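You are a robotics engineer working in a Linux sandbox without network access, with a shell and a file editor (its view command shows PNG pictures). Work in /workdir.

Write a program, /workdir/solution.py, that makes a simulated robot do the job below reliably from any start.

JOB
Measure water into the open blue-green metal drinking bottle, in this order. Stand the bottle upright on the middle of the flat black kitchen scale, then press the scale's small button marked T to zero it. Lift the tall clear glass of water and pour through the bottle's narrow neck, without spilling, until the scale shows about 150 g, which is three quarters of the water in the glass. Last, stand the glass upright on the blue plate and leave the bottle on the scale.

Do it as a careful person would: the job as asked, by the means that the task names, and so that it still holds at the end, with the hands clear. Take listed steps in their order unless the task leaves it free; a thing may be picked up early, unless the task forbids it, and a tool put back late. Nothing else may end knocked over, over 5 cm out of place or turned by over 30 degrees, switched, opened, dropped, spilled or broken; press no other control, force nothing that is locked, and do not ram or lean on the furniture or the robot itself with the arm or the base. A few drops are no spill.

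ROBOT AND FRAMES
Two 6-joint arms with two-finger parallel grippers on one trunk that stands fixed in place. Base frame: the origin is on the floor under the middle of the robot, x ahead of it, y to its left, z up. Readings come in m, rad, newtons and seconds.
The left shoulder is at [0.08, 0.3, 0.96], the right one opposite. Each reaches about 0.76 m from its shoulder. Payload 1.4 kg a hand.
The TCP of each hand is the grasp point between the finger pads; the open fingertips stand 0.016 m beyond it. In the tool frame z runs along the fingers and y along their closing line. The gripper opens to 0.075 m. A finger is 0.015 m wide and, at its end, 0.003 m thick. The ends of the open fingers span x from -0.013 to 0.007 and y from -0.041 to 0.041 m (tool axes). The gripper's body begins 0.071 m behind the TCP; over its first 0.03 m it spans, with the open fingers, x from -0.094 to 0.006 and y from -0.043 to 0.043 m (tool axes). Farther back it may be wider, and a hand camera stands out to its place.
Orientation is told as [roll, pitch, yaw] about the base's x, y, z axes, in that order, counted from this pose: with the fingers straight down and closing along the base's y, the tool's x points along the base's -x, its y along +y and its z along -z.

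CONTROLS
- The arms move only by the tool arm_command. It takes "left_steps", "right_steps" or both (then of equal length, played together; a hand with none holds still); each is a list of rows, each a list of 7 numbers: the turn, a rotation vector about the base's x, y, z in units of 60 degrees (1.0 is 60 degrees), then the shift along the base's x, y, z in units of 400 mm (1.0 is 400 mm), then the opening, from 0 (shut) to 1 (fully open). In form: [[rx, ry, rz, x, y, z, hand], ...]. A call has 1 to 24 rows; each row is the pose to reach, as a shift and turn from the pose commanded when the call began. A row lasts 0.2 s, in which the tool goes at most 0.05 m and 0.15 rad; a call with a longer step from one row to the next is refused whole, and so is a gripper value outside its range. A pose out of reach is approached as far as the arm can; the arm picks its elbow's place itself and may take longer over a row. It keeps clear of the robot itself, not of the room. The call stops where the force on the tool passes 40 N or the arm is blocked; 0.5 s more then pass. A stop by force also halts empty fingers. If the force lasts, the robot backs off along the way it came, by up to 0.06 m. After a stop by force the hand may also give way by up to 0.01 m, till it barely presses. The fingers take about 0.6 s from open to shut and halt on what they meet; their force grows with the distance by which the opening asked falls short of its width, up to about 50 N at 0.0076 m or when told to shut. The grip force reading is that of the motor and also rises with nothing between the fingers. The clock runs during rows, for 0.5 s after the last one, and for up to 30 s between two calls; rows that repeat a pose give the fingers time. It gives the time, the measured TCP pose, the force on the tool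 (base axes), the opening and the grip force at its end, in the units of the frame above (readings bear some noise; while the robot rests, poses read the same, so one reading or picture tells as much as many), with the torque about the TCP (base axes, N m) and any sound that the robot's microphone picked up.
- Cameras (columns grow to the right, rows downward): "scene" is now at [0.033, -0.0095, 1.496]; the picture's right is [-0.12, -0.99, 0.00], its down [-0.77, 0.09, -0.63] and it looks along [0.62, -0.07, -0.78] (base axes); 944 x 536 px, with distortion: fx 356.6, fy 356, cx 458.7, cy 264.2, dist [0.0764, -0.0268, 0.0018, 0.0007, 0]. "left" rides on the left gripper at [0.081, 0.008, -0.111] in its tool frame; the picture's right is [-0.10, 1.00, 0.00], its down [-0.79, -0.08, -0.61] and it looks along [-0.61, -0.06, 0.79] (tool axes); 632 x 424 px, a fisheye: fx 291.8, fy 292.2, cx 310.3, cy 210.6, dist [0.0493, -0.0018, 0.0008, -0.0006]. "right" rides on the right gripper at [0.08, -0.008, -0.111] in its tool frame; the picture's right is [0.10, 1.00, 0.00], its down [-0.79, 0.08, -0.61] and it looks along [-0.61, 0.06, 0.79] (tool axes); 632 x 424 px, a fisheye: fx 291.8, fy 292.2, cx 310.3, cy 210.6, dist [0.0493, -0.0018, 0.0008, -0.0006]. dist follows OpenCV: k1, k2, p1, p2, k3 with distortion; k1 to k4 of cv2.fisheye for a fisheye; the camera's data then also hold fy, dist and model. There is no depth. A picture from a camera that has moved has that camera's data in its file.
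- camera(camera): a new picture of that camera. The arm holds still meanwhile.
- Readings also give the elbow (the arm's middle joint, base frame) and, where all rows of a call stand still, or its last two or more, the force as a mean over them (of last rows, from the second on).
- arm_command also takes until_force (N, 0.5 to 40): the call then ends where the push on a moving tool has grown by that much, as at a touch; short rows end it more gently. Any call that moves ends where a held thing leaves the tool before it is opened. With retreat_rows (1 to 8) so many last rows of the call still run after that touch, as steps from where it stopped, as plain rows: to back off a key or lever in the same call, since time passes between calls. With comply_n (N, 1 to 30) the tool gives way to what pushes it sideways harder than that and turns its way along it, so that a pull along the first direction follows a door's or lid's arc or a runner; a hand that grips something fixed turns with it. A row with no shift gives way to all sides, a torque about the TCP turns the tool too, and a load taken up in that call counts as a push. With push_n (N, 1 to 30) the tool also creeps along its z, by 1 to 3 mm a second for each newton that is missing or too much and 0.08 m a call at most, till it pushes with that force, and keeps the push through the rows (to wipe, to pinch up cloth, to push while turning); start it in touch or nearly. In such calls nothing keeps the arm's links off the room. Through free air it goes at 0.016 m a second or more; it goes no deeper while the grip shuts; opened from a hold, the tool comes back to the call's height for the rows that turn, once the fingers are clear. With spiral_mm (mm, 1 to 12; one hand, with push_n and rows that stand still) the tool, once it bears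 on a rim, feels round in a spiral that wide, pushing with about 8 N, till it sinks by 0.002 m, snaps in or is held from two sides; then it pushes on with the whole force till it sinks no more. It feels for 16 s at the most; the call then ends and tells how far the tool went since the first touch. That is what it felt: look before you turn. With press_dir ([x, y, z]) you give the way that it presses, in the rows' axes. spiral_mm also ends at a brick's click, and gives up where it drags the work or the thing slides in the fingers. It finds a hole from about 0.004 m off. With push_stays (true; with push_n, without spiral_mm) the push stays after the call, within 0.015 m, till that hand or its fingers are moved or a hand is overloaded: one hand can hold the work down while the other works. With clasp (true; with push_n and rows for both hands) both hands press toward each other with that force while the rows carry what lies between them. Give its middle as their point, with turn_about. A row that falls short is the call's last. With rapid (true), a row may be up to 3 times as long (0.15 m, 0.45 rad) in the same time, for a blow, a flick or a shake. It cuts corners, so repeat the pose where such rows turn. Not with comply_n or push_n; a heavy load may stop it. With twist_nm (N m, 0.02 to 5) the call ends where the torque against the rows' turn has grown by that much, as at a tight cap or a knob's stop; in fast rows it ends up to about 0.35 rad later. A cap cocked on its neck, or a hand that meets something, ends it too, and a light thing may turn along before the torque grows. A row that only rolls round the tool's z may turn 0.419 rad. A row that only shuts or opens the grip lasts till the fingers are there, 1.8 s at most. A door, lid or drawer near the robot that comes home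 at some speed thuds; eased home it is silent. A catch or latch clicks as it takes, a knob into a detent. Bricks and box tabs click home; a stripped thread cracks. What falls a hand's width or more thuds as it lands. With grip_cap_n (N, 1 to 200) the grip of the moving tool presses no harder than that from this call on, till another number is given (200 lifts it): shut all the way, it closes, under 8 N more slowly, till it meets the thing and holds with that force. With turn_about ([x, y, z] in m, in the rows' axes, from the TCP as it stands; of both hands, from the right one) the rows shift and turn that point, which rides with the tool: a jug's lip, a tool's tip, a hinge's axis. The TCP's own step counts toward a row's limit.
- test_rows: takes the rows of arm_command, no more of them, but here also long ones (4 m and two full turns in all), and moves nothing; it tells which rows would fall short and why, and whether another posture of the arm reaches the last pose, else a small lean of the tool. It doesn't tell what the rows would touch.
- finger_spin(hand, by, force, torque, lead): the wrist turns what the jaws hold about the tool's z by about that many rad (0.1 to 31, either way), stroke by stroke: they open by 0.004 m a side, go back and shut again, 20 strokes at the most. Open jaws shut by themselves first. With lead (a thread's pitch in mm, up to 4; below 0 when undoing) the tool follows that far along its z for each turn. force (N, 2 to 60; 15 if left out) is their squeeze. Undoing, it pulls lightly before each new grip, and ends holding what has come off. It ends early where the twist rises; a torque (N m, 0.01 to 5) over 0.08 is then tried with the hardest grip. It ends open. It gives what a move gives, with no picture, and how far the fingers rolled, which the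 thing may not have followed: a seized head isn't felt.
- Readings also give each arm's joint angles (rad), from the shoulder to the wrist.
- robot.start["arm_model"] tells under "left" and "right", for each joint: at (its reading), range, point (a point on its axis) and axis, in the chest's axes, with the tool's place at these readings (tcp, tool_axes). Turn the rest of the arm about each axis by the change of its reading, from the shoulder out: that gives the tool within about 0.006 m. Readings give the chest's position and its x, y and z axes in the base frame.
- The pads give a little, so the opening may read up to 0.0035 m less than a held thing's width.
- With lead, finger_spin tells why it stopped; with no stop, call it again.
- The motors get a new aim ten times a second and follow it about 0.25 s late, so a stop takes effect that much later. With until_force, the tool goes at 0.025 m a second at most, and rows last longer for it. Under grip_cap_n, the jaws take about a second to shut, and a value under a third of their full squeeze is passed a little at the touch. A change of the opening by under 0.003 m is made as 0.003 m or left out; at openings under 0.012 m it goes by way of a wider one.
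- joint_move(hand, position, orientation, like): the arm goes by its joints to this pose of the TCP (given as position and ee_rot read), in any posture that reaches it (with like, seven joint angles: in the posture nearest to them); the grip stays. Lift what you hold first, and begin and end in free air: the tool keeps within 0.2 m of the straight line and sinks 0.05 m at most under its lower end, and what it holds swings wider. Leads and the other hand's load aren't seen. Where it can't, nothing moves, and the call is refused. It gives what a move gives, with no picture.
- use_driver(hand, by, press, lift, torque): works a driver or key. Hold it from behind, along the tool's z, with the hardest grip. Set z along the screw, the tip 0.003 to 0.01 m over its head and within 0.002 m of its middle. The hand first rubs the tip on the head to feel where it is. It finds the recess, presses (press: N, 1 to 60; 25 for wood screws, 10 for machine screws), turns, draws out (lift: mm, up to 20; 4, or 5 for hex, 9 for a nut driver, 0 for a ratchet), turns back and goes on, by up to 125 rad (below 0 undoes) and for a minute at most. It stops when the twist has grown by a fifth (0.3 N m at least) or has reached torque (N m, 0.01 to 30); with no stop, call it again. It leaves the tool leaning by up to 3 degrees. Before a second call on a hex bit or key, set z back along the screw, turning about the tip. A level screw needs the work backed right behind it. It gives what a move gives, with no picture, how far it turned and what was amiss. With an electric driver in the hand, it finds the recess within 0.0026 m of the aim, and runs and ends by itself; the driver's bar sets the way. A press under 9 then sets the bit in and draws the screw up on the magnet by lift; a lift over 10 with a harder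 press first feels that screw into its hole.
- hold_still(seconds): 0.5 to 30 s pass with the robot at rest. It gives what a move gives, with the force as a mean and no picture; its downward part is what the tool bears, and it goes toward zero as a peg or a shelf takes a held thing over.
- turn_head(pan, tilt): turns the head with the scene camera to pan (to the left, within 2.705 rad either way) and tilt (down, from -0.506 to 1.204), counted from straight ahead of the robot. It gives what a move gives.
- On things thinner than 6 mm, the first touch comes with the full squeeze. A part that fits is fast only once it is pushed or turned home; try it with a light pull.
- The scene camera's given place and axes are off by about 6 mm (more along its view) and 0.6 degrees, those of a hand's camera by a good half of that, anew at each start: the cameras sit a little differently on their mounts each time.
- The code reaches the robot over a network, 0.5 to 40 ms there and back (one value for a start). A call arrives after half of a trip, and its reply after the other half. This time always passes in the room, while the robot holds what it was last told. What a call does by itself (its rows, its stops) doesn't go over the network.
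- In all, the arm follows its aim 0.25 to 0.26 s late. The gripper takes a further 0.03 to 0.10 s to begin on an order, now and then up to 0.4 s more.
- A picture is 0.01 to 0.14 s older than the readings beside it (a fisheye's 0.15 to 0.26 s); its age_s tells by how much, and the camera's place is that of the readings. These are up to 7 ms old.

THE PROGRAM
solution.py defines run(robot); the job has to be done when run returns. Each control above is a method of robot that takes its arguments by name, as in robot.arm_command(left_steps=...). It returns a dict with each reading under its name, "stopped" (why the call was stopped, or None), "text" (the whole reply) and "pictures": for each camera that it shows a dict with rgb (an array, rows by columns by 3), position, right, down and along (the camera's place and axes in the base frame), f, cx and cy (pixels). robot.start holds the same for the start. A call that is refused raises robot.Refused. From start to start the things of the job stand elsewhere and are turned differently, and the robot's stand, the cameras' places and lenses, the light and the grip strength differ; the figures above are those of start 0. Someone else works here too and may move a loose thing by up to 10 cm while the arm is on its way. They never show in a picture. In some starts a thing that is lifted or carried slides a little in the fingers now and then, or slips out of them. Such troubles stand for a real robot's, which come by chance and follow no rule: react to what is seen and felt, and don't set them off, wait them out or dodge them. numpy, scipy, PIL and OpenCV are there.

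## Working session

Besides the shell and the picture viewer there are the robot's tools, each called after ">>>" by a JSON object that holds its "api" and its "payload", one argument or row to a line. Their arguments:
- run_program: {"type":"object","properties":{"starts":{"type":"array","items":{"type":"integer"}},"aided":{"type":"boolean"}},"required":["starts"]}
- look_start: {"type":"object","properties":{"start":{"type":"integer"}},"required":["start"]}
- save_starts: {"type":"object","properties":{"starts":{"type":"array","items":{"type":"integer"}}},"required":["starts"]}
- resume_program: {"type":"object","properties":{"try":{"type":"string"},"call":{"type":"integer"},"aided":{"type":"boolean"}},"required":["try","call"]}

Start 0 reads:
clock: 0.0
left_position: [0.3991, 0.3027, 0.8867]
left_ee_rot: [0.005, -0.009, 0.002]
left_contact_force: [0.3, 0.0, 0.0]
left_moment: [-0.03, 0.0, 0.06]
left_opening: 0.0749
left_grip_force: 0.0
left_joint angles: [-0.005, 0.464, 0.0, 1.623, 1.045, 1.576, -0.005]
left_elbow: [0.1979, 0.3011, 1.196]
right_position: [0.3986, -0.3025, 0.8851]
right_ee_rot: [-0.004, -0.007, 0.0]
right_contact_force: [-0.2, -0.3, -0.3]
right_moment: [0.0, 0.01, 0.0]
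right_opening: 0.0749
right_grip_force: 0.1
right_joint angles: [-0.005, 0.464, 0.0, 1.627, 1.042, 1.574, -0.005]
right_elbow: [0.1982, -0.3011, 1.1959]
chest position: [0.0, -0.0001, 0.96]
chest axes: [[1.0, 0.0, 0.0], [0.0, 1.0, 0.0], [0.0, 0.0, 1.0]]
head pan, tilt: [-0.119, 0.892]
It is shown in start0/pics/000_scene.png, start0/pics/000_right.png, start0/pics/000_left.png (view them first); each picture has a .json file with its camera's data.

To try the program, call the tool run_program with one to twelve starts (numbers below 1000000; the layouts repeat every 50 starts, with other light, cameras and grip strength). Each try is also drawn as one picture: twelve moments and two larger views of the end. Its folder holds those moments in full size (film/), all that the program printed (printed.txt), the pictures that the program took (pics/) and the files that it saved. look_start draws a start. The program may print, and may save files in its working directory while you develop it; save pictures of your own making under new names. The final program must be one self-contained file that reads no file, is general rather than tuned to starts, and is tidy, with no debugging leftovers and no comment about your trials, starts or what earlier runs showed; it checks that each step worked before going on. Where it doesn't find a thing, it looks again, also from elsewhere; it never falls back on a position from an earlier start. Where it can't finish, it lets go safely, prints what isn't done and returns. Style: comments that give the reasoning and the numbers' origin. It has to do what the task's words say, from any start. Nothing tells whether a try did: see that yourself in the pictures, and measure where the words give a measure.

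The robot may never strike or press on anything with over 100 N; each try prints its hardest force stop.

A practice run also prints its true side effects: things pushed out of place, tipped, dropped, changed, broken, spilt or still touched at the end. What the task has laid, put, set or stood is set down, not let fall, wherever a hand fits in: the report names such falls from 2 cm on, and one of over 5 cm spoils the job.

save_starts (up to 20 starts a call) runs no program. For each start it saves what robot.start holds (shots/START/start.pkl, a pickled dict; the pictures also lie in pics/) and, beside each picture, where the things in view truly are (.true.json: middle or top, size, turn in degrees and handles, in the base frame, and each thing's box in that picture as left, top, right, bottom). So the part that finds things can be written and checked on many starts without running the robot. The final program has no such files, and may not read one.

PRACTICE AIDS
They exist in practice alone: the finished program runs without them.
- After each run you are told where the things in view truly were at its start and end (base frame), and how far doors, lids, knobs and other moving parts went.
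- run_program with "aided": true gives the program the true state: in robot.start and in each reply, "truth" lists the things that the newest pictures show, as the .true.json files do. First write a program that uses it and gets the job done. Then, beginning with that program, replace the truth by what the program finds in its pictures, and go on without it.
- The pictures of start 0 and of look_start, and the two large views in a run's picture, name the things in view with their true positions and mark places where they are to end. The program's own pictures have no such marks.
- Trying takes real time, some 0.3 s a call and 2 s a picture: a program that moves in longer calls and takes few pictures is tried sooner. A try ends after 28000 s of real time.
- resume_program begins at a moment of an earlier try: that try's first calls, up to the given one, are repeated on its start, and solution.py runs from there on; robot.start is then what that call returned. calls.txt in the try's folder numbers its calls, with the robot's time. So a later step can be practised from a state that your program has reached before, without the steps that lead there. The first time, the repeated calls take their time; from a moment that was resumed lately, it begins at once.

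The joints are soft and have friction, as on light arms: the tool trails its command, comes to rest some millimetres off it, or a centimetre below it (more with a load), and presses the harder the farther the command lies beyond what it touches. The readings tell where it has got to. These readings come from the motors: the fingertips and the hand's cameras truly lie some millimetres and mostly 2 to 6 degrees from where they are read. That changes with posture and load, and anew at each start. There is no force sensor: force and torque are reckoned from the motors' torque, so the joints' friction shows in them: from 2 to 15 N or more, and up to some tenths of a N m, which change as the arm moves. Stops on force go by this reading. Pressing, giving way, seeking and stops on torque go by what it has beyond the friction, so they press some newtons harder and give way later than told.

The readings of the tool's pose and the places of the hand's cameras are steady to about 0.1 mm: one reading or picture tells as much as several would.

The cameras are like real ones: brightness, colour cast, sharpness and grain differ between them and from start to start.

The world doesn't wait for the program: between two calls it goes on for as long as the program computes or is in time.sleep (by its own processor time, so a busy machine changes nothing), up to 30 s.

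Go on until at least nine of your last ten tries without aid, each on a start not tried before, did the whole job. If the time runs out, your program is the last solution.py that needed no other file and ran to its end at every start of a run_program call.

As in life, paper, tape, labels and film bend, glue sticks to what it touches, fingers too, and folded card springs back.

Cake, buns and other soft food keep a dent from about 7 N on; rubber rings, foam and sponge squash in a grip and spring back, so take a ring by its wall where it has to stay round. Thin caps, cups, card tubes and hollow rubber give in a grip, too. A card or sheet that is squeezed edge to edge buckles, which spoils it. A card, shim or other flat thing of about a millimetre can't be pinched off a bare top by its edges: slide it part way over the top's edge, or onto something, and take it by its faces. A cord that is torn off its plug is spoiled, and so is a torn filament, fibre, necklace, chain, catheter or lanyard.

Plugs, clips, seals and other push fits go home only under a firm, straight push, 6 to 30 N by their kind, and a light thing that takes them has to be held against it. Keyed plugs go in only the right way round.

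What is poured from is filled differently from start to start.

```bash
cd /workdir; ls -laR . | head -50; cat start0/pics/*.json; nproc; free -g; python3 -c "import cv2, numpy, scipy; print(cv2.__version__, numpy.__version__, scipy.__version__)"; pip list 2>/dev/null
```

```text
.:
total 16
drwxr-xr-x  4 agent agent 4096 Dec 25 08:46 .
drwxr-xr-x 22 root  root  4096 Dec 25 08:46 ..
drwxr-xr-x  2 agent agent 4096 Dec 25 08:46 pics
drwxr-xr-x  3 agent agent 4096 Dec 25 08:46 start0

./pics:
total 8
drwxr-xr-x 2 agent agent 4096 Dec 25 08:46 .
drwxr-xr-x 4 agent agent 4096 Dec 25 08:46 ..

./start0:
total 12
drwxr-xr-x 3 agent agent 4096 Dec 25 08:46 .
drwxr-xr-x 4 agent agent 4096 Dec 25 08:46 ..
drwxr-xr-x 2 agent agent 4096 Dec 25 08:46 pics

./start0/pics:
total 1492
drwxr-xr-x 2 agent agent   4096 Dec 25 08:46 .
drwxr-xr-x 3 agent agent   4096 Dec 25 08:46 ..
-rw-r--r-- 1 agent agent    274 Jan  1  1970 000_left.json
-rw-r--r-- 1 agent agent 343684 Jan  1  1970 000_left.png
-rw-r--r-- 1 agent agent    277 Jan  1  1970 000_right.json
-rw-r--r-- 1 agent agent 350393 Jan  1  1970 000_right.png
-rw-r--r-- 1 agent agent    276 Jan  1  1970 000_scene.json
-rw-r--r-- 1 agent agent 807218 Jan  1  1970 000_scene.png
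{"position": [0.3174, 0.3098, 0.9969], "right": [0.0979, 0.9952, 0.0058], "down": [0.781, -0.0804, 0.6193], "along": [0.6168, -0.0561, -0.7851], "f": 291.8, "cx": 310.3, "cy": 210.6, "fy": 292.2, "dist": [0.0493, -0.0018, 0.0008, -0.0006], "model": "fisheye", "age_s": 0.22}{"position": [0.3165, -0.3092, 0.9958], "right": [-0.0952, 0.9955, -0.0044], "down": [0.7827, 0.0775, 0.6175], "along": [0.6151, 0.0554, -0.7865], "f": 291.8, "cx": 310.3, "cy": 210.6, "fy": 292.2, "dist": [0.0493, -0.0018, 0.0008, -0.0006], "model": "fisheye", "age_s": 0.234}{"position": [0.033, -0.0095, 1.496], "right": [-0.1191, -0.9929, 0.0], "down": [-0.7732, 0.0927, -0.6273], "along": [0.6229, -0.0747, -0.7787], "f": 356.6, "cx": 458.7, "cy": 264.2, "fy": 356.0, "dist": [0.0764, -0.0268, 0.0018, 0.0007, 0], "model": "radial", "age_s": 0.034}2
               total        used        free      shared  buff/cache   available
Mem:               3           0           3           0           0           3
Swap:              0           0           0
4.12.0 2.3.5 1.16.1
```

View /workdir/start0/pics/000_scene.png

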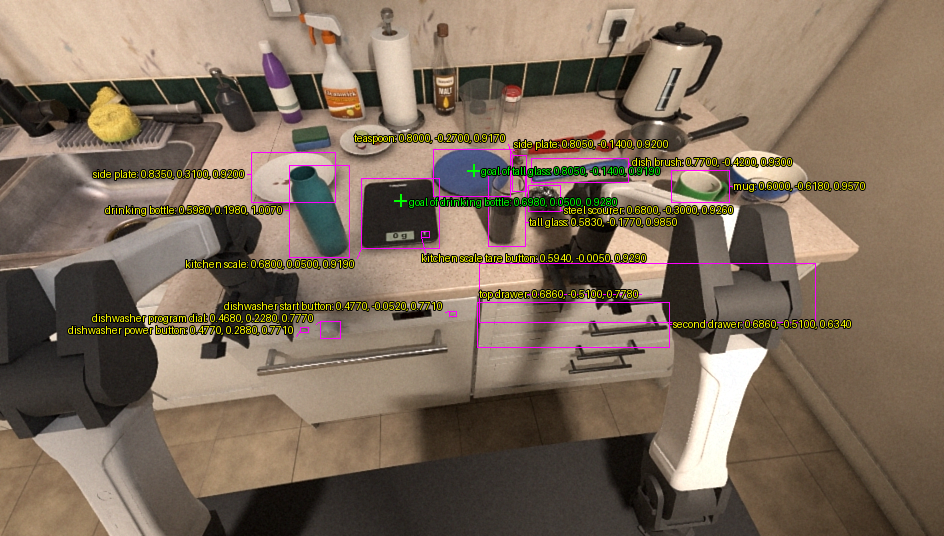

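View /workdir/start0/pics/000_right.png

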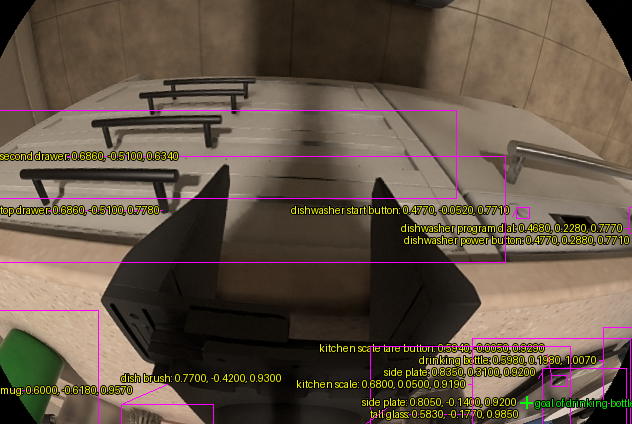

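View /workdir/start0/pics/000_left.png

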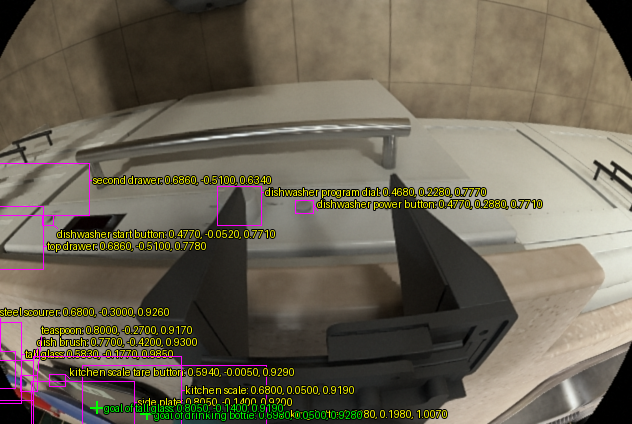

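>>> {"api": "save_starts", "payload": {
  "starts": [0,1,2,3,4,5,6,7,8,9,10,11,12,13,14,15,16,17,18,19]
}}

```text
shots/0: start.pkl, pics/000_scene.true.json, pics/000_right.true.json, pics/000_left.true.json
shots/1: start.pkl, pics/000_scene.true.json, pics/000_right.true.json, pics/000_left.true.json
shots/2: start.pkl, pics/000_scene.true.json, pics/000_right.true.json, pics/000_left.true.json
shots/3: start.pkl, pics/000_scene.true.json, pics/000_right.true.json, pics/000_left.true.json
shots/4: start.pkl, pics/000_scene.true.json, pics/000_right.true.json, pics/000_left.true.json
shots/5: start.pkl, pics/000_scene.true.json, pics/000_right.true.json, pics/000_left.true.json
shots/6: start.pkl, pics/000_scene.true.json, pics/000_right.true.json, pics/000_left.true.json
shots/7: start.pkl, pics/000_scene.true.json, pics/000_right.true.json, pics/000_left.true.json
shots/8: start.pkl, pics/000_scene.true.json, pics/000_right.true.json, pics/000_left.true.json
shots/9: start.pkl, pics/000_scene.true.json, pics/000_right.true.json, pics/000_left.true.json
shots/10: start.pkl, pics/000_scene.true.json, pics/000_right.true.json, pics/000_left.true.json
shots/11: start.pkl, pics/000_scene.true.json, pics/000_right.true.json, pics/000_left.true.json
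shots/12: start.pkl, pics/000_scene.true.json, pics/000_right.true.json, pics/000_left.true.json
shots/13: start.pkl, pics/000_scene.true.json, pics/000_right.true.json, pics/000_left.true.json
shots/14: start.pkl, pics/000_scene.true.json, pics/000_right.true.json, pics/000_left.true.json
shots/15: start.pkl, pics/000_scene.true.json, pics/000_right.true.json, pics/000_left.true.json
shots/16: start.pkl, pics/000_scene.true.json, pics/000_right.true.json, pics/000_left.true.json
shots/17: start.pkl, pics/000_scene.true.json, pics/000_right.true.json, pics/000_left.true.json
shots/18: start.pkl, pics/000_scene.true.json, pics/000_right.true.json, pics/000_left.true.json
shots/19: start.pkl, pics/000_scene.true.json, pics/000_right.true.json, pics/000_left.true.json
```

```bash
cd /workdir; ls -R shots/0; cat shots/0/pics/000_scene.true.json; python3 -c "
import pickle
s=pickle.load(open('shots/0/start.pkl','rb'))
for k,v in s.items():
    if k=='pictures':
        for c,p in v.items(): print(c,{a:(b.shape if a=='rgb' else b) for a,b in p.items()})
    else: print(k,repr(v))
"
```

```text
shots/0:
pics
start.pkl

shots/0/pics:
000_left.json
000_left.png
000_left.true.json
000_right.json
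000_right.png
000_right.true.json
000_scene.json
000_scene.png
000_scene.true.json
{"time_s": 0.0, "things": [{"name": "drinking bottle", "centre": [0.598, 0.198, 1.007], "size": [0.068, 0.067, 0.195], "yaw": -147.0, "tilt": 0, "foot_top_z": [0.91, 1.105], "box": [289, 165, 349, 257]}, {"name": "kitchen scale pan", "top": [0.698, 0.05, 0.928], "size": [0.146, 0.14], "yaw": -90.0}, {"name": "kitchen scale tare button", "centre": [0.594, -0.005, 0.929], "handles": [[0.594, -0.005, 0.931]], "moves": "slides", "axis": [0.0, 0.0, -1.0], "now": -0.0, "shut_open": [0.0, 0.002], "box": [421, 231, 429, 237]}, {"name": "tall glass", "centre": [0.583, -0.177, 0.985], "size": [0.064, 0.062, 0.15], "yaw": -112.0, "tilt": 0, "foot_top_z": [0.91, 1.06], "box": [488, 173, 525, 246]}, {"name": "side plate", "centre": [0.805, -0.14, 0.92], "size": [0.2, 0.197, 0.02], "yaw": -90.0, "tilt": 0, "foot_top_z": [0.91, 0.93], "box": [433, 149, 510, 196]}, {"name": "dishwasher power button", "centre": [0.477, 0.288, 0.771], "handles": [[0.475, 0.288, 0.771]], "moves": "slides", "axis": [1.0, 0.0, 0.0], "now": -0.0, "shut_open": [0.0, 0.002], "box": [300, 327, 308, 332]}, {"name": "dishwasher program dial", "centre": [0.468, 0.228, 0.777], "handles": [[0.465, 0.228, 0.777]], "moves": "turns", "axis": [1.0, 0.0, 0.0], "pivot": [0.479, 0.228, 0.777], "now": 0.0, "shut_open": [0.0, 240.0], "box": [320, 321, 340, 338]}, {"name": "steel scourer", "centre": [0.68, -0.3, 0.926], "corners": [[0.709, -0.283, 0.923], [0.659, -0.272, 0.928], [0.654, -0.321, 0.928], [0.701, -0.33, 0.928]], "top_z": 0.943, "box": [528, 185, 560, 211]}, {"name": "dishwasher start button", "centre": [0.477, -0.052, 0.771], "handles": [[0.475, -0.052, 0.771]], "moves": "slides", "axis": [1.0, 0.0, 0.0], "now": -0.0, "shut_open":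 [0.0, 0.002], "box": [449, 311, 456, 316]}, {"name": "mug", "centre": [0.6, -0.618, 0.957], "size": [0.116, 0.078, 0.095], "yaw": -90.0, "tilt": 0, "foot_top_z": [0.91, 1.005], "handles": [[0.6, -0.672, 0.965]], "box": [671, 170, 729, 202]}, {"name": "top drawer", "centre": [0.686, -0.51, 0.778], "handles": [[0.442, -0.51, 0.797]], "moves": "slides", "axis": [-1.0, 0.0, 0.0], "now": 0.0, "shut_open": [0.0, 0.475], "box": [479, 263, 815, 322]}, {"name": "kitchen scale", "centre": [0.68, 0.05, 0.919], "size": [0.17, 0.22, 0.018], "yaw": -90.0, "tilt": 0, "foot_top_z": [0.91, 0.928], "box": [361, 178, 439, 248]}, {"name": "dish brush", "centre": [0.77, -0.42, 0.93], "size": [0.25, 0.05, 0.039], "yaw": -90.0, "tilt": 0, "foot_top_z": [0.91, 0.949], "handles": [[0.769, -0.355, 0.923]], "box": [531, 158, 628, 182]}, {"name": "teaspoon", "centre": [0.8, -0.27, 0.917], "size": [0.14, 0.029, 0.014], "yaw": -5.0, "tilt": 0, "foot_top_z": [0.91, 0.924], "handles": [[0.781, -0.268, 0.917]], "box": [512, 155, 526, 191]}, {"name": "second drawer", "centre": [0.686, -0.51, 0.634], "handles": [[0.442, -0.51, 0.653]], "moves": "slides", "axis": [-1.0, 0.0, 0.0], "now": 0.0, "shut_open": [0.0, 0.475], "box": [477, 302, 669, 347]}, {"name": "side plate", "centre": [0.835, 0.31, 0.92], "size": [0.2, 0.197, 0.02], "yaw": -90.0, "tilt": 0, "foot_top_z": [0.91, 0.93], "box": [251, 152, 335, 202]}]}stopped None
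text 'clock: 0.0\nleft_position: [0.3991, 0.3027, 0.8867]\nleft_ee_rot: [0.005, -0.009, 0.002]\nleft_contact_force: [0.3, 0.0, 0.0]\nleft_moment: [-0.03, 0.0, 0.06]\nleft_opening: 0.0749\nleft_grip_force: 0.0\nleft_joint angles: [-0.005, 0.464, 0.0, 1.623, 1.045, 1.576, -0.005]\nleft_elbow: [0.1979, 0.3011, 1.196]\nright_position: [0.3986, -0.3025, 0.8851]\nright_ee_rot: [-0.004, -0.007, 0.0]\nright_contact_force: [-0.2, -0.3, -0.3]\nright_moment: [0.0, 0.01, 0.0]\nright_opening: 0.0749\nright_grip_force: 0.1\nright_joint angles: [-0.005, 0.464, 0.0, 1.627, 1.042, 1.574, -0.005]\nright_elbow: [0.1982, -0.3011, 1.1959]\nchest position: [0.0, -0.0001, 0.96]\nchest axes: [[1.0, 0.0, 0.0], [0.0, 1.0, 0.0], [0.0, 0.0, 1.0]]\nhead pan, tilt: [-0.119, 0.892]'
clock 0.0
left_position [0.3991, 0.3027, 0.8867]
left_ee_rot [0.005, -0.009, 0.002]
left_contact_force [0.3, 0.0, 0.0]
left_moment [-0.03, 0.0, 0.06]
left_opening 0.0749
left_grip_force 0.0
left_joint angles [-0.005, 0.464, 0.0, 1.623, 1.045, 1.576, -0.005]
left_elbow [0.1979, 0.3011, 1.196]
right_position [0.3986, -0.3025, 0.8851]
right_ee_rot [-0.004, -0.007, 0.0]
right_contact_force [-0.2, -0.3, -0.3]
right_moment [0.0, 0.01, 0.0]
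right_opening 0.0749
right_grip_force 0.1
right_joint angles [-0.005, 0.464, 0.0, 1.627, 1.042, 1.574, -0.005]
right_elbow [0.1982, -0.3011, 1.1959]
chest position [0.0, -0.0001, 0.96]
chest axes [[1.0, 0.0, 0.0], [0.0, 1.0, 0.0], [0.0, 0.0, 1.0]]
head pan, tilt [-0.119, 0.892]
scene {'position': array([ 0.033 , -0.0095,  1.496 ]), 'right': array([-0.1191, -0.9929,  0.    ]), 'down': array([-0.7732,  0.0927, -0.6273]), 'along': array([ 0.6229, -0.0747, -0.7787]), 'f': 356.6, 'cx': 458.7, 'cy': 264.2, 'fy': 356.0, 'dist': array([ 0.0764, -0.0268,  0.0018,  0.0007,  0.    ]), 'model': 'radial', 'age_s': 0.034, 'rgb': (536, 944, 3)}
right {'position': array([ 0.3165, -0.3092,  0.9958]), 'right': array([-0.0952,  0.9955, -0.0044]), 'down': array([0.7827, 0.0775, 0.6175]), 'along': array([ 0.6151,  0.0554, -0.7865]), 'f': 291.8, 'cx': 310.3, 'cy': 210.6, 'fy': 292.2, 'dist': array([ 0.0493, -0.0018,  0.0008, -0.0006]), 'model': 'fisheye', 'age_s': 0.234, 'rgb': (424, 632, 3)}
left {'position': array([0.3174, 0.3098, 0.9969]), 'right': array([0.0979, 0.9952, 0.0058]), 'down': array([ 0.781 , -0.0804,  0.6193]), 'along': array([ 0.6168, -0.0561, -0.7851]), 'f': 291.8, 'cx': 310.3, 'cy': 210.6, 'fy': 292.2, 'dist': array([ 0.0493, -0.0018,  0.0008, -0.0006]), 'model': 'fisheye', 'age_s': 0.22, 'rgb': (424, 632, 3)}
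arm_model {'left': {'at': [-0.00541, 0.46391, 0.0, 1.62281, 1.04545, 1.57551, -0.00436], 'range': [[-2.58309, 3.01942], [-1.53589, 2.05949], [0.0, 0.0], [0.03491, 3.05433], [-1.53589, 1.53589], [0.03491, 3.10669], [-2.05949, 2.05949]], 'point': [[0.06, 0.3, -0.0409], [0.08, 0.3001, 0.0], [0.08, 0.3001, 0.0], [0.1981, 0.3007, 0.2361], [0.4408, 0.3021, 0.1674], [0.481, 0.3023, 0.0938], [0.4419, 0.3023, 0.0582]], 'axis': [[0.0, 0.0, -1.0], [-0.0055, 1.0, 0.0], [0.0, 0.0, 0.0], [-0.0055, 1.0, 0.0], [-0.0055, 1.0, 0.0], [0.9999, 0.0055, 0.0096], [-0.0095, -0.0047, 0.9999]], 'slides': [False, False, False, False, False, False, False], 'tcp': [0.3991, 0.3028, -0.0733], 'tool_axes': [[-1.0, -0.0011, -0.0095], [-0.0011, 1.0, 0.0047], [0.0095, 0.0047, -0.9999]]}, 'right': {'at': [-0.00506, 0.46496, 0.0, 1.627, 1.04231, 1.57464, -0.00454], 'range': [[-2.58309, 3.01942], [-1.53589, 2.05949], [0.0, 0.0], [0.03491, 3.05433], [-1.53589, 1.53589], [0.03491, 3.10669], [-2.05949, 2.05949]], 'point': [[0.06, -0.3, -0.0409], [0.08, -0.3001, 0.0], [0.08, -0.3001, 0.0], [0.1984, -0.3007, 0.236], [0.4407, -0.3019, 0.166], [0.4808, -0.3022, 0.0923], [0.4415, -0.3021, 0.0567]], 'axis': [[0.0, 0.0, 1.0], [0.0051, 1.0, 0.0], [0.0, 0.0, 0.0], [0.0051, 1.0, 0.0], [0.0051, 1.0, 0.0], [-1.0, 0.0051, -0.0073], [0.0073, -0.0039, -1.0]], 'slides': [False, False, False, False, False, False, False], 'tcp': [0.3985, -0.3026, -0.0746], 'tool_axes': [[-1.0, 0.0007, -0.0073], [0.0007, 1.0, -0.0039], [0.0073, -0.0039, -1.0]]}}
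```

>>> {"api": "save_starts", "payload": {
  "starts": [20,21,22,23,24,25,26,27,28,29,30,31,32,33,34,35,36,37,38,39]
}}

```text
shots/20: start.pkl, pics/000_scene.true.json, pics/000_right.true.json, pics/000_left.true.json
shots/21: start.pkl, pics/000_scene.true.json, pics/000_right.true.json, pics/000_left.true.json
shots/22: start.pkl, pics/000_scene.true.json, pics/000_right.true.json, pics/000_left.true.json
shots/23: start.pkl, pics/000_scene.true.json, pics/000_right.true.json, pics/000_left.true.json
shots/24: start.pkl, pics/000_scene.true.json, pics/000_right.true.json, pics/000_left.true.json
shots/25: start.pkl, pics/000_scene.true.json, pics/000_right.true.json, pics/000_left.true.json
shots/26: start.pkl, pics/000_scene.true.json, pics/000_right.true.json, pics/000_left.true.json
shots/27: start.pkl, pics/000_scene.true.json, pics/000_right.true.json, pics/000_left.true.json
shots/28: start.pkl, pics/000_scene.true.json, pics/000_right.true.json, pics/000_left.true.json
shots/29: start.pkl, pics/000_scene.true.json, pics/000_right.true.json, pics/000_left.true.json
shots/30: start.pkl, pics/000_scene.true.json, pics/000_right.true.json, pics/000_left.true.json
shots/31: start.pkl, pics/000_scene.true.json, pics/000_right.true.json, pics/000_left.true.json
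shots/32: start.pkl, pics/000_scene.true.json, pics/000_right.true.json, pics/000_left.true.json
shots/33: start.pkl, pics/000_scene.true.json, pics/000_right.true.json, pics/000_left.true.json
shots/34: start.pkl, pics/000_scene.true.json, pics/000_right.true.json, pics/000_left.true.json
shots/35: start.pkl, pics/000_scene.true.json, pics/000_right.true.json, pics/000_left.true.json
shots/36: start.pkl, pics/000_scene.true.json, pics/000_right.true.json, pics/000_left.true.json
shots/37: start.pkl, pics/000_scene.true.json, pics/000_right.true.json, pics/000_left.true.json
shots/38: start.pkl, pics/000_scene.true.json, pics/000_right.true.json, pics/000_left.true.json
shots/39: start.pkl, pics/000_scene.true.json, pics/000_right.true.json, pics/000_left.true.json
```

```bash
cd /workdir; cat > tab.py <<'E'
import json,pickle,sys,glob
import numpy as np
for s in sorted(int(x.split('/')[1]) for x in glob.glob('shots/*')):
    t=json.load(open(f'shots/{s}/pics/000_scene.true.json'))['things']
    st=pickle.load(open(f'shots/{s}/start.pkl','rb'))
    o=[]
    for th in t:
        n=th['name']
        if n in('drinking bottle','tall glass','kitchen scale','side plate'):
            o.append(f"{n.split()[-1]} {th['centre']} {th['size']}"+(f" y{th['yaw']}" if 'scale' in n else ''))
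        if 'tare' in n: o.append(f"T {th['centre']}")
    print(s,st['left_position'],st['chest position'],st['head pan, tilt'],'\n    '+'\n    '.join(sorted(o)))
E
python3 tab.py | head -150
```

```text
0 [0.3991, 0.3027, 0.8867] [0.0, -0.0001, 0.96] [-0.119, 0.892] 
    T [0.594, -0.005, 0.929]
    bottle [0.598, 0.198, 1.007] [0.068, 0.067, 0.195]
    glass [0.583, -0.177, 0.985] [0.064, 0.062, 0.15]
    plate [0.805, -0.14, 0.92] [0.2, 0.197, 0.02]
    plate [0.835, 0.31, 0.92] [0.2, 0.197, 0.02]
    scale [0.68, 0.05, 0.919] [0.17, 0.22, 0.018] y-90.0
1 [0.2978, 0.2449, 0.8879] [-0.0001, -0.0001, 0.9599] [-0.099, 0.955] 
    T [0.494, -0.105, 0.929]
    bottle [0.445, 0.139, 1.007] [0.068, 0.067, 0.195]
    glass [0.555, -0.313, 0.985] [0.064, 0.062, 0.15]
    plate [0.705, -0.24, 0.92] [0.2, 0.197, 0.02]
    plate [0.735, 0.21, 0.92] [0.2, 0.197, 0.02]
    scale [0.58, -0.05, 0.919] [0.17, 0.22, 0.018] y-90.0
2 [0.2978, 0.2445, 0.8837] [-0.0001, 0.0001, 0.9601] [-0.202, 0.85] 
    T [0.494, -0.105, 0.929]
    bottle [0.514, 0.194, 1.007] [0.068, 0.067, 0.195]
    glass [0.435, -0.269, 0.985] [0.064, 0.062, 0.15]
    plate [0.705, -0.24, 0.92] [0.2, 0.197, 0.02]
    plate [0.735, 0.21, 0.92] [0.2, 0.197, 0.02]
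    scale [0.58, -0.05, 0.919] [0.17, 0.22, 0.018] y-90.0
3 [0.2989, 0.2441, 0.8845] [-0.0, -0.0001, 0.9599] [-0.216, 0.735] 
    T [0.494, -0.105, 0.929]
    bottle [0.51, 0.147, 1.007] [0.068, 0.067, 0.195]
    glass [0.516, -0.24, 0.985] [0.064, 0.062, 0.15]
    plate [0.705, -0.24, 0.92] [0.2, 0.197, 0.02]
    plate [0.735, 0.21, 0.92] [0.2, 0.197, 0.02]
    scale [0.58, -0.05, 0.919] [0.17, 0.22, 0.018] y-90.0
4 [0.2995, 0.2442, 0.8859] [0.0001, 0.0001, 0.96] [-0.4, 0.663] 
    T [0.494, -0.155, 0.929]
    bottle [0.565, 0.119, 1.007] [0.068, 0.067, 0.195]
    glass [0.411, -0.287, 0.985] [0.064, 0.062, 0.15]
    plate [0.705, -0.29, 0.92] [0.2, 0.197, 0.02]
    plate [0.735, 0.16, 0.92] [0.2, 0.197, 0.02]
    scale [0.58, -0.1, 0.919] [0.17, 0.22, 0.018] y-90.0
5 [0.2994, 0.2443, 0.8851] [-0.0001, -0.0001, 0.9602] [0.091, 0.803] 
    T [0.494, -0.005, 0.929]
    bottle [0.55, 0.27, 1.007] [0.068, 0.067, 0.195]
    glass [0.462, -0.167, 0.985] [0.064, 0.062, 0.15]
    plate [0.705, -0.14, 0.92] [0.2, 0.197, 0.02]
    plate [0.735, 0.31, 0.92] [0.2, 0.197, 0.02]
    scale [0.58, 0.05, 0.919] [0.17, 0.22, 0.018] y-90.0
6 [0.3061, 0.3002, 1.033] [-0.0, -0.0002, 0.96] [-0.096, 1.0] 
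    T [0.444, -0.105, 0.929]
    bottle [0.458, 0.122, 1.007] [0.068, 0.067, 0.195]
    glass [0.37, -0.244, 0.985] [0.064, 0.062, 0.15]
    plate [0.655, -0.24, 0.92] [0.2, 0.197, 0.02]
    plate [0.685, 0.21, 0.92] [0.2, 0.197, 0.02]
    scale [0.53, -0.05, 0.919] [0.17, 0.22, 0.018] y-90.0
7 [0.3934, 0.3006, 0.8921] [-0.0, 0.0, 0.9601] [0.127, 0.583] 
    T [0.594, -0.005, 0.929]
    bottle [0.58, 0.225, 1.007] [0.068, 0.067, 0.195]
    glass [0.638, -0.145, 0.985] [0.064, 0.062, 0.15]
    plate [0.805, -0.14, 0.92] [0.2, 0.197, 0.02]
    plate [0.835, 0.31, 0.92] [0.2, 0.197, 0.02]
    scale [0.68, 0.05, 0.919] [0.17, 0.22, 0.018] y-90.0
8 [0.3055, 0.2979, 1.0329] [0.0001, 0.0, 0.96] [0.068, 0.782] 
    T [0.444, -0.055, 0.929]
    bottle [0.506, 0.231, 1.007] [0.068, 0.067, 0.195]
    glass [0.42, -0.259, 0.985] [0.064, 0.062, 0.15]
    plate [0.655, -0.19, 0.92] [0.2, 0.197, 0.02]
    plate [0.685, 0.26, 0.92] [0.2, 0.197, 0.02]
    scale [0.53, 0.0, 0.919] [0.17, 0.22, 0.018] y-90.0
9 [0.3019, 0.3002, 0.8896] [-0.0, 0.0001, 0.9602] [-0.002, 0.805] 
    T [0.494, -0.105, 0.929]
    bottle [0.548, 0.202, 1.007] [0.068, 0.067, 0.195]
    glass [0.49, -0.252, 0.985] [0.064, 0.062, 0.15]
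    plate [0.705, -0.24, 0.92] [0.2, 0.197, 0.02]
    plate [0.735, 0.21, 0.92] [0.2, 0.197, 0.02]
    scale [0.58, -0.05, 0.919] [0.17, 0.22, 0.018] y-90.0
10 [0.3002, 0.2462, 0.8857] [0.0, -0.0002, 0.96] [-0.031, 0.911] 
    T [0.494, -0.155, 0.929]
    bottle [0.458, 0.117, 1.007] [0.068, 0.067, 0.195]
    glass [0.395, -0.254, 0.985] [0.064, 0.062, 0.15]
    plate [0.705, -0.29, 0.92] [0.2, 0.197, 0.02]
    plate [0.735, 0.16, 0.92] [0.2, 0.197, 0.02]
    scale [0.58, -0.1, 0.919] [0.17, 0.22, 0.018] y-90.0
11 [0.3057, 0.301, 1.0331] [-0.0, 0.0001, 0.9599] [-0.113, 0.859] 
    T [0.444, -0.105, 0.929]
    bottle [0.444, 0.243, 1.007] [0.068, 0.067, 0.195]
    glass [0.387, -0.282, 0.985] [0.064, 0.062, 0.15]
    plate [0.655, -0.24, 0.92] [0.2, 0.197, 0.02]
    plate [0.685, 0.21, 0.92] [0.2, 0.197, 0.02]
    scale [0.53, -0.05, 0.919] [0.17, 0.22, 0.018] y-90.0
12 [0.2981, 0.2461, 0.8855] [-0.0, 0.0001, 0.9601] [-0.264, 0.916] 
    T [0.494, -0.105, 0.929]
    bottle [0.525, 0.169, 1.007] [0.068, 0.067, 0.195]
    glass [0.397, -0.281, 0.985] [0.064, 0.062, 0.15]
    plate [0.705, -0.24, 0.92] [0.2, 0.197, 0.02]
    plate [0.735, 0.21, 0.92] [0.2, 0.197, 0.02]
    scale [0.58, -0.05, 0.919] [0.17, 0.22, 0.018] y-90.0
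13 [0.2919, 0.3785, 0.8847] [0.0, 0.0002, 0.96] [-0.117, 0.686] 
    T [0.494, -0.055, 0.929]
    bottle [0.441, 0.212, 1.007] [0.068, 0.067, 0.195]
    glass [0.525, -0.215, 0.985] [0.064, 0.062, 0.15]
    plate [0.705, -0.19, 0.92] [0.2, 0.197, 0.02]
    scale [0.58, 0.0, 0.919] [0.17, 0.22, 0.018] y-90.0
14 [0.3198, 0.5373, 0.8879] [0.0001, 0.0, 0.96] [0.131, 0.646] 
    T [0.494, -0.055, 0.929]
    bottle [0.488, 0.272, 1.007] [0.068, 0.067, 0.195]
    glass [0.489, -0.169, 0.985] [0.064, 0.062, 0.15]
    plate [0.705, -0.19, 0.92] [0.2, 0.197, 0.02]
    scale [0.58, 0.0, 0.919] [0.17, 0.22, 0.018] y-90.0
15 [0.2976, 0.2443, 0.8877] [0.0001, -0.0001, 0.9601] [-0.202, 0.904] 
    T [0.494, -0.155, 0.929]
    bottle [0.561, 0.092, 1.007] [0.068, 0.067, 0.195]
    glass [0.494, -0.278, 0.985] [0.064, 0.062, 0.15]
    plate [0.705, -0.29, 0.92] [0.2, 0.197, 0.02]
    plate [0.735, 0.16, 0.92] [0.2, 0.197, 0.02]
    scale [0.58, -0.1, 0.919] [0.17, 0.22, 0.018] y-90.0
16 [0.3053, 0.3006, 0.8902] [-0.0001, -0.0001, 0.9601] [-0.056, 0.873] 
    T [0.494, -0.105, 0.929]
    bottle [0.42, 0.12, 1.007] [0.068, 0.067, 0.195]
    glass [0.518, -0.243, 0.985] [0.064, 0.062, 0.15]
    plate [0.705, -0.24, 0.92] [0.2, 0.197, 0.02]
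    plate [0.735, 0.21, 0.92] [0.2, 0.197, 0.02]
    scale [0.58, -0.05, 0.919] [0.17, 0.22, 0.018] y-90.0
17 [0.3036, 0.2975, 1.0322] [0.0002, 0.0001, 0.9601] [-0.115, 0.899] 
    T [0.444, -0.055, 0.929]
    bottle [0.527, 0.178, 1.007] [0.068, 0.067, 0.195]
    glass [0.441, -0.135, 0.985] [0.064, 0.062, 0.15]
    plate [0.655, -0.19, 0.92] [0.2, 0.197, 0.02]
    plate [0.685, 0.26, 0.92] [0.2, 0.197, 0.02]
    scale [0.53, 0.0, 0.919] [0.17, 0.22, 0.018] y-90.0
18 [0.2991, 0.246, 0.8849] [-0.0001, -0.0, 0.96] [-0.059, 0.621] 
    T [0.494, -0.105, 0.929]
    bottle [0.507, 0.242, 1.007] [0.068, 0.067, 0.195]
    glass [0.497, -0.299, 0.985] [0.064, 0.062, 0.15]
    plate [0.705, -0.24, 0.92] [0.2, 0.197, 0.02]
    plate [0.735, 0.21, 0.92] [0.2, 0.197, 0.02]
    scale [0.58, -0.05, 0.919] [0.17, 0.22, 0.018] y-90.0
19 [0.3062, 0.3006, 1.0331] [0.0, 0.0001, 0.9599] [-0.028, 0.949] 
    T [0.444, -0.105, 0.929]
    bottle [0.464, 0.155, 1.007] [0.068, 0.067, 0.195]
    glass [0.507, -0.265, 0.985] [0.064, 0.062, 0.15]
    plate [0.655, -0.24, 0.92] [0.2, 0.197, 0.02]
    plate [0.685, 0.21, 0.92] [0.2, 0.197, 0.02]
    scale [0.53, -0.05, 0.919] [0.17, 0.22, 0.018] y-90.0
20 [0.3068, 0.3002, 0.8861] [-0.0001, 0.0001, 0.96] [0.134, 0.593] 
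    T [0.594, -0.005, 0.929]
    bottle [0.543, 0.246, 1.007] [0.068, 0.067, 0.195]
    glass [0.579, -0.205, 0.985] [0.064, 0.062, 0.15]
    plate [0.805, -0.14, 0.92] [0.2, 0.197, 0.02]
    scale [0.68, 0.05, 0.919] [0.17, 0.22, 0.018] y-90.0
21 [0.3995, 0.3005, 0.8865] [0.0001, 0.0, 0.9601] [0.106, 0.637] 
    T [0.594, -0.005, 0.929]
    bottle [0.573, 0.232, 1.007] [0.068, 0.067, 0.195]
    glass [0.62, -0.191, 0.985] [0.064, 0.062, 0.15]
    plate [0.805, -0.14, 0.92] [0.2, 0.197, 0.02]
    plate [0.835, 0.31, 0.92] [0.2, 0.197, 0.02]
```

```bash
cd /workdir; cat > tab2.py <<'E'
import json,pickle,sys,glob
import numpy as np
for s in sorted(int(x.split('/')[1]) for x in glob.glob('shots/*')):
    t=json.load(open(f'shots/{s}/pics/000_scene.true.json'))['things']
    st=pickle.load(open(f'shots/{s}/start.pkl','rb'))
    d={th['name']:th for th in t[::-1]}
    sc=np.array(d['kitchen scale']['centre'][:2])
    f=lambda n: np.round(np.array(d[n]['centre'][:2])-sc,3) if n in d else None
    p=st['pictures']['scene']
    print(s,sc,d['kitchen scale']['yaw'],'b',f('drinking bottle'),'g',f('tall glass'),np.round(st['left_position'],2),np.round(st['right_position'],2),np.round(st['right_ee_rot'],1),p['rgb'].shape,p['f'])
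E
python3 tab2.py
python3 -c "
import cv2,numpy as np
ims=[cv2.imread(f'shots/{s}/pics/000_scene.png') for s in (1,4,6,7,13,14)]
ims=[cv2.resize(i,(944,536)) for i in ims]
cv2.imwrite('pics/m.png',np.vstack([np.hstack(ims[i:i+2]) for i in (0,2,4)]))"
```

```text
0 [0.68 0.05] -90.0 b [-0.082  0.148] g [-0.097 -0.227] [0.4  0.3  0.89] [ 0.4  -0.3   0.89] [-0. -0.  0.] (536, 944, 3) 356.6
1 [ 0.58 -0.05] -90.0 b [-0.135  0.189] g [-0.025 -0.263] [0.3  0.24 0.89] [ 0.3  -0.25  0.88] [-0.  0. -0.] (536, 944, 3) 386.0
2 [ 0.58 -0.05] -90.0 b [-0.066  0.244] g [-0.145 -0.219] [0.3  0.24 0.88] [ 0.29 -0.38  0.88] [-0. -0.  0.] (536, 944, 3) 333.3
3 [ 0.58 -0.05] -90.0 b [-0.07   0.197] g [-0.064 -0.19 ] [0.3  0.24 0.88] [ 0.3  -0.25  0.88] [-0.  0.  0.] (536, 944, 3) 395.9
4 [ 0.58 -0.1 ] -90.0 b [-0.015  0.219] g [-0.169 -0.187] [0.3  0.24 0.89] [ 0.29 -0.38  0.88] [-0. -0.  0.] (536, 944, 3) 347.8
5 [0.58 0.05] -90.0 b [-0.03  0.22] g [-0.118 -0.217] [0.3  0.24 0.89] [ 0.3  -0.25  0.88] [-0. -0.  0.] (536, 944, 3) 432.4
6 [ 0.53 -0.05] -90.0 b [-0.072  0.172] g [-0.16  -0.194] [0.31 0.3  1.03] [ 0.24 -0.46  1.03] [-0.  0. -0.] (536, 944, 3) 332.1
7 [0.68 0.05] -90.0 b [-0.1    0.175] g [-0.042 -0.195] [0.39 0.3  0.89] [ 0.4  -0.3   0.89] [-0. -0.  0.] (536, 944, 3) 367.4
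8 [0.53 0.  ] -90.0 b [-0.024  0.231] g [-0.11  -0.259] [0.31 0.3  1.03] [ 0.24 -0.46  1.03] [-0.  0. -0.] (536, 944, 3) 377.9
9 [ 0.58 -0.05] -90.0 b [-0.032  0.252] g [-0.09  -0.202] [0.3  0.3  0.89] [ 0.3  -0.25  0.88] [-0. -0.  0.] (536, 944, 3) 364.9
10 [ 0.58 -0.1 ] -90.0 b [-0.122  0.217] g [-0.185 -0.154] [0.3  0.25 0.89] [ 0.29 -0.38  0.89] [-0.  0.  0.] (536, 944, 3) 404.9
11 [ 0.53 -0.05] -90.0 b [-0.086  0.293] g [-0.143 -0.232] [0.31 0.3  1.03] [ 0.24 -0.46  1.03] [-0.  0. -0.] (536, 944, 3) 408.8
12 [ 0.58 -0.05] -90.0 b [-0.055  0.219] g [-0.183 -0.231] [0.3  0.25 0.89] [ 0.29 -0.38  0.88] [ 0. -0.  0.] (536, 944, 3) 377.7
13 [0.58 0.  ] -90.0 b [-0.139  0.212] g [-0.055 -0.215] [0.29 0.38 0.88] [ 0.3  -0.25  0.88] [-0.  0.  0.] (536, 944, 3) 347.0
14 [0.58 0.  ] -90.0 b [-0.092  0.272] g [-0.091 -0.169] [0.32 0.54 0.89] [ 0.3  -0.25  0.88] [-0. -0.  0.] (536, 944, 3) 413.3
15 [ 0.58 -0.1 ] -90.0 b [-0.019  0.192] g [-0.086 -0.178] [0.3  0.24 0.89] [ 0.3  -0.25  0.88] [-0.  0.  0.] (536, 944, 3) 369.5
16 [ 0.58 -0.05] -90.0 b [-0.16  0.17] g [-0.062 -0.193] [0.31 0.3  0.89] [ 0.3  -0.25  0.88] [-0. -0.  0.] (536, 944, 3) 434.4
17 [0.53 0.  ] -90.0 b [-0.003  0.178] g [-0.089 -0.135] [0.3  0.3  1.03] [ 0.24 -0.46  1.03] [-0.  0. -0.] (536, 944, 3) 405.7
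18 [ 0.58 -0.05] -90.0 b [-0.073  0.292] g [-0.083 -0.249] [0.3  0.25 0.88] [ 0.3  -0.25  0.88] [-0. -0.  0.] (536, 944, 3) 383.8
19 [ 0.53 -0.05] -90.0 b [-0.066  0.205] g [-0.023 -0.215] [0.31 0.3  1.03] [ 0.24 -0.46  1.03] [-0.  0. -0.] (536, 944, 3) 336.5
20 [0.68 0.05] -90.0 b [-0.137  0.196] g [-0.101 -0.255] [0.31 0.3  0.89] [ 0.4  -0.3   0.89] [-0. -0.  0.] (536, 944, 3) 341.2
21 [0.68 0.05] -90.0 b [-0.107  0.182] g [-0.06  -0.241] [0.4  0.3  0.89] [ 0.4  -0.3   0.89] [ 0. -0.  0.] (536, 944, 3) 431.5
22 [ 0.58 -0.1 ] -90.0 b [-0.117  0.154] g [-0.044 -0.271] [0.3  0.24 0.89] [ 0.3  -0.24  0.88] [ 0. -0.  0.] (536, 944, 3) 345.2
23 [ 0.58 -0.05] -90.0 b [-0.126  0.199] g [-0.137 -0.246] [0.3  0.24 0.88] [ 0.3  -0.24  0.88] [0. 0. 0.] (536, 944, 3) 434.4
24 [ 0.58 -0.05] -90.0 b [-0.039  0.305] g [-0.125 -0.142] [0.3  0.25 0.89] [ 0.29 -0.38  0.88] [-0. -0.  0.] (536, 944, 3) 396.2
25 [0.68 0.05] -90.0 b [-0.105  0.152] g [-0.103 -0.225] [0.4  0.3  0.89] [ 0.4  -0.3   0.89] [-0. -0.  0.] (536, 944, 3) 364.6
26 [0.68 0.05] -90.0 b [-0.075  0.174] g [-0.096 -0.178] [0.4  0.3  0.89] [ 0.4  -0.3   0.89] [-0. -0.  0.] (536, 944, 3) 426.4
27 [ 0.58 -0.05] -90.0 b [-0.042  0.276] g [-0.188 -0.193] [0.3  0.24 0.89] [ 0.29 -0.38  0.88] [-0. -0. -0.] (536, 944, 3) 439.7
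28 [0.53 0.  ] -90.0 b [0.005 0.268] g [-0.155 -0.199] [0.31 0.3  1.03] [ 0.24 -0.46  1.03] [ 0.  0. -0.] (536, 944, 3) 413.8
29 [ 0.58 -0.05] -90.0 b [-0.004  0.274] g [-0.191 -0.137] [0.3  0.24 0.88] [ 0.29 -0.38  0.88] [-0. -0.  0.] (536, 944, 3) 421.4Traceback (most recent call last):
  File "/workdir/tab2.py", line 7, in <module>
    sc=np.array(d['kitchen scale']['centre'][:2])
                ~^^^^^^^^^^^^^^^^^
KeyError: 'kitchen scale'
```

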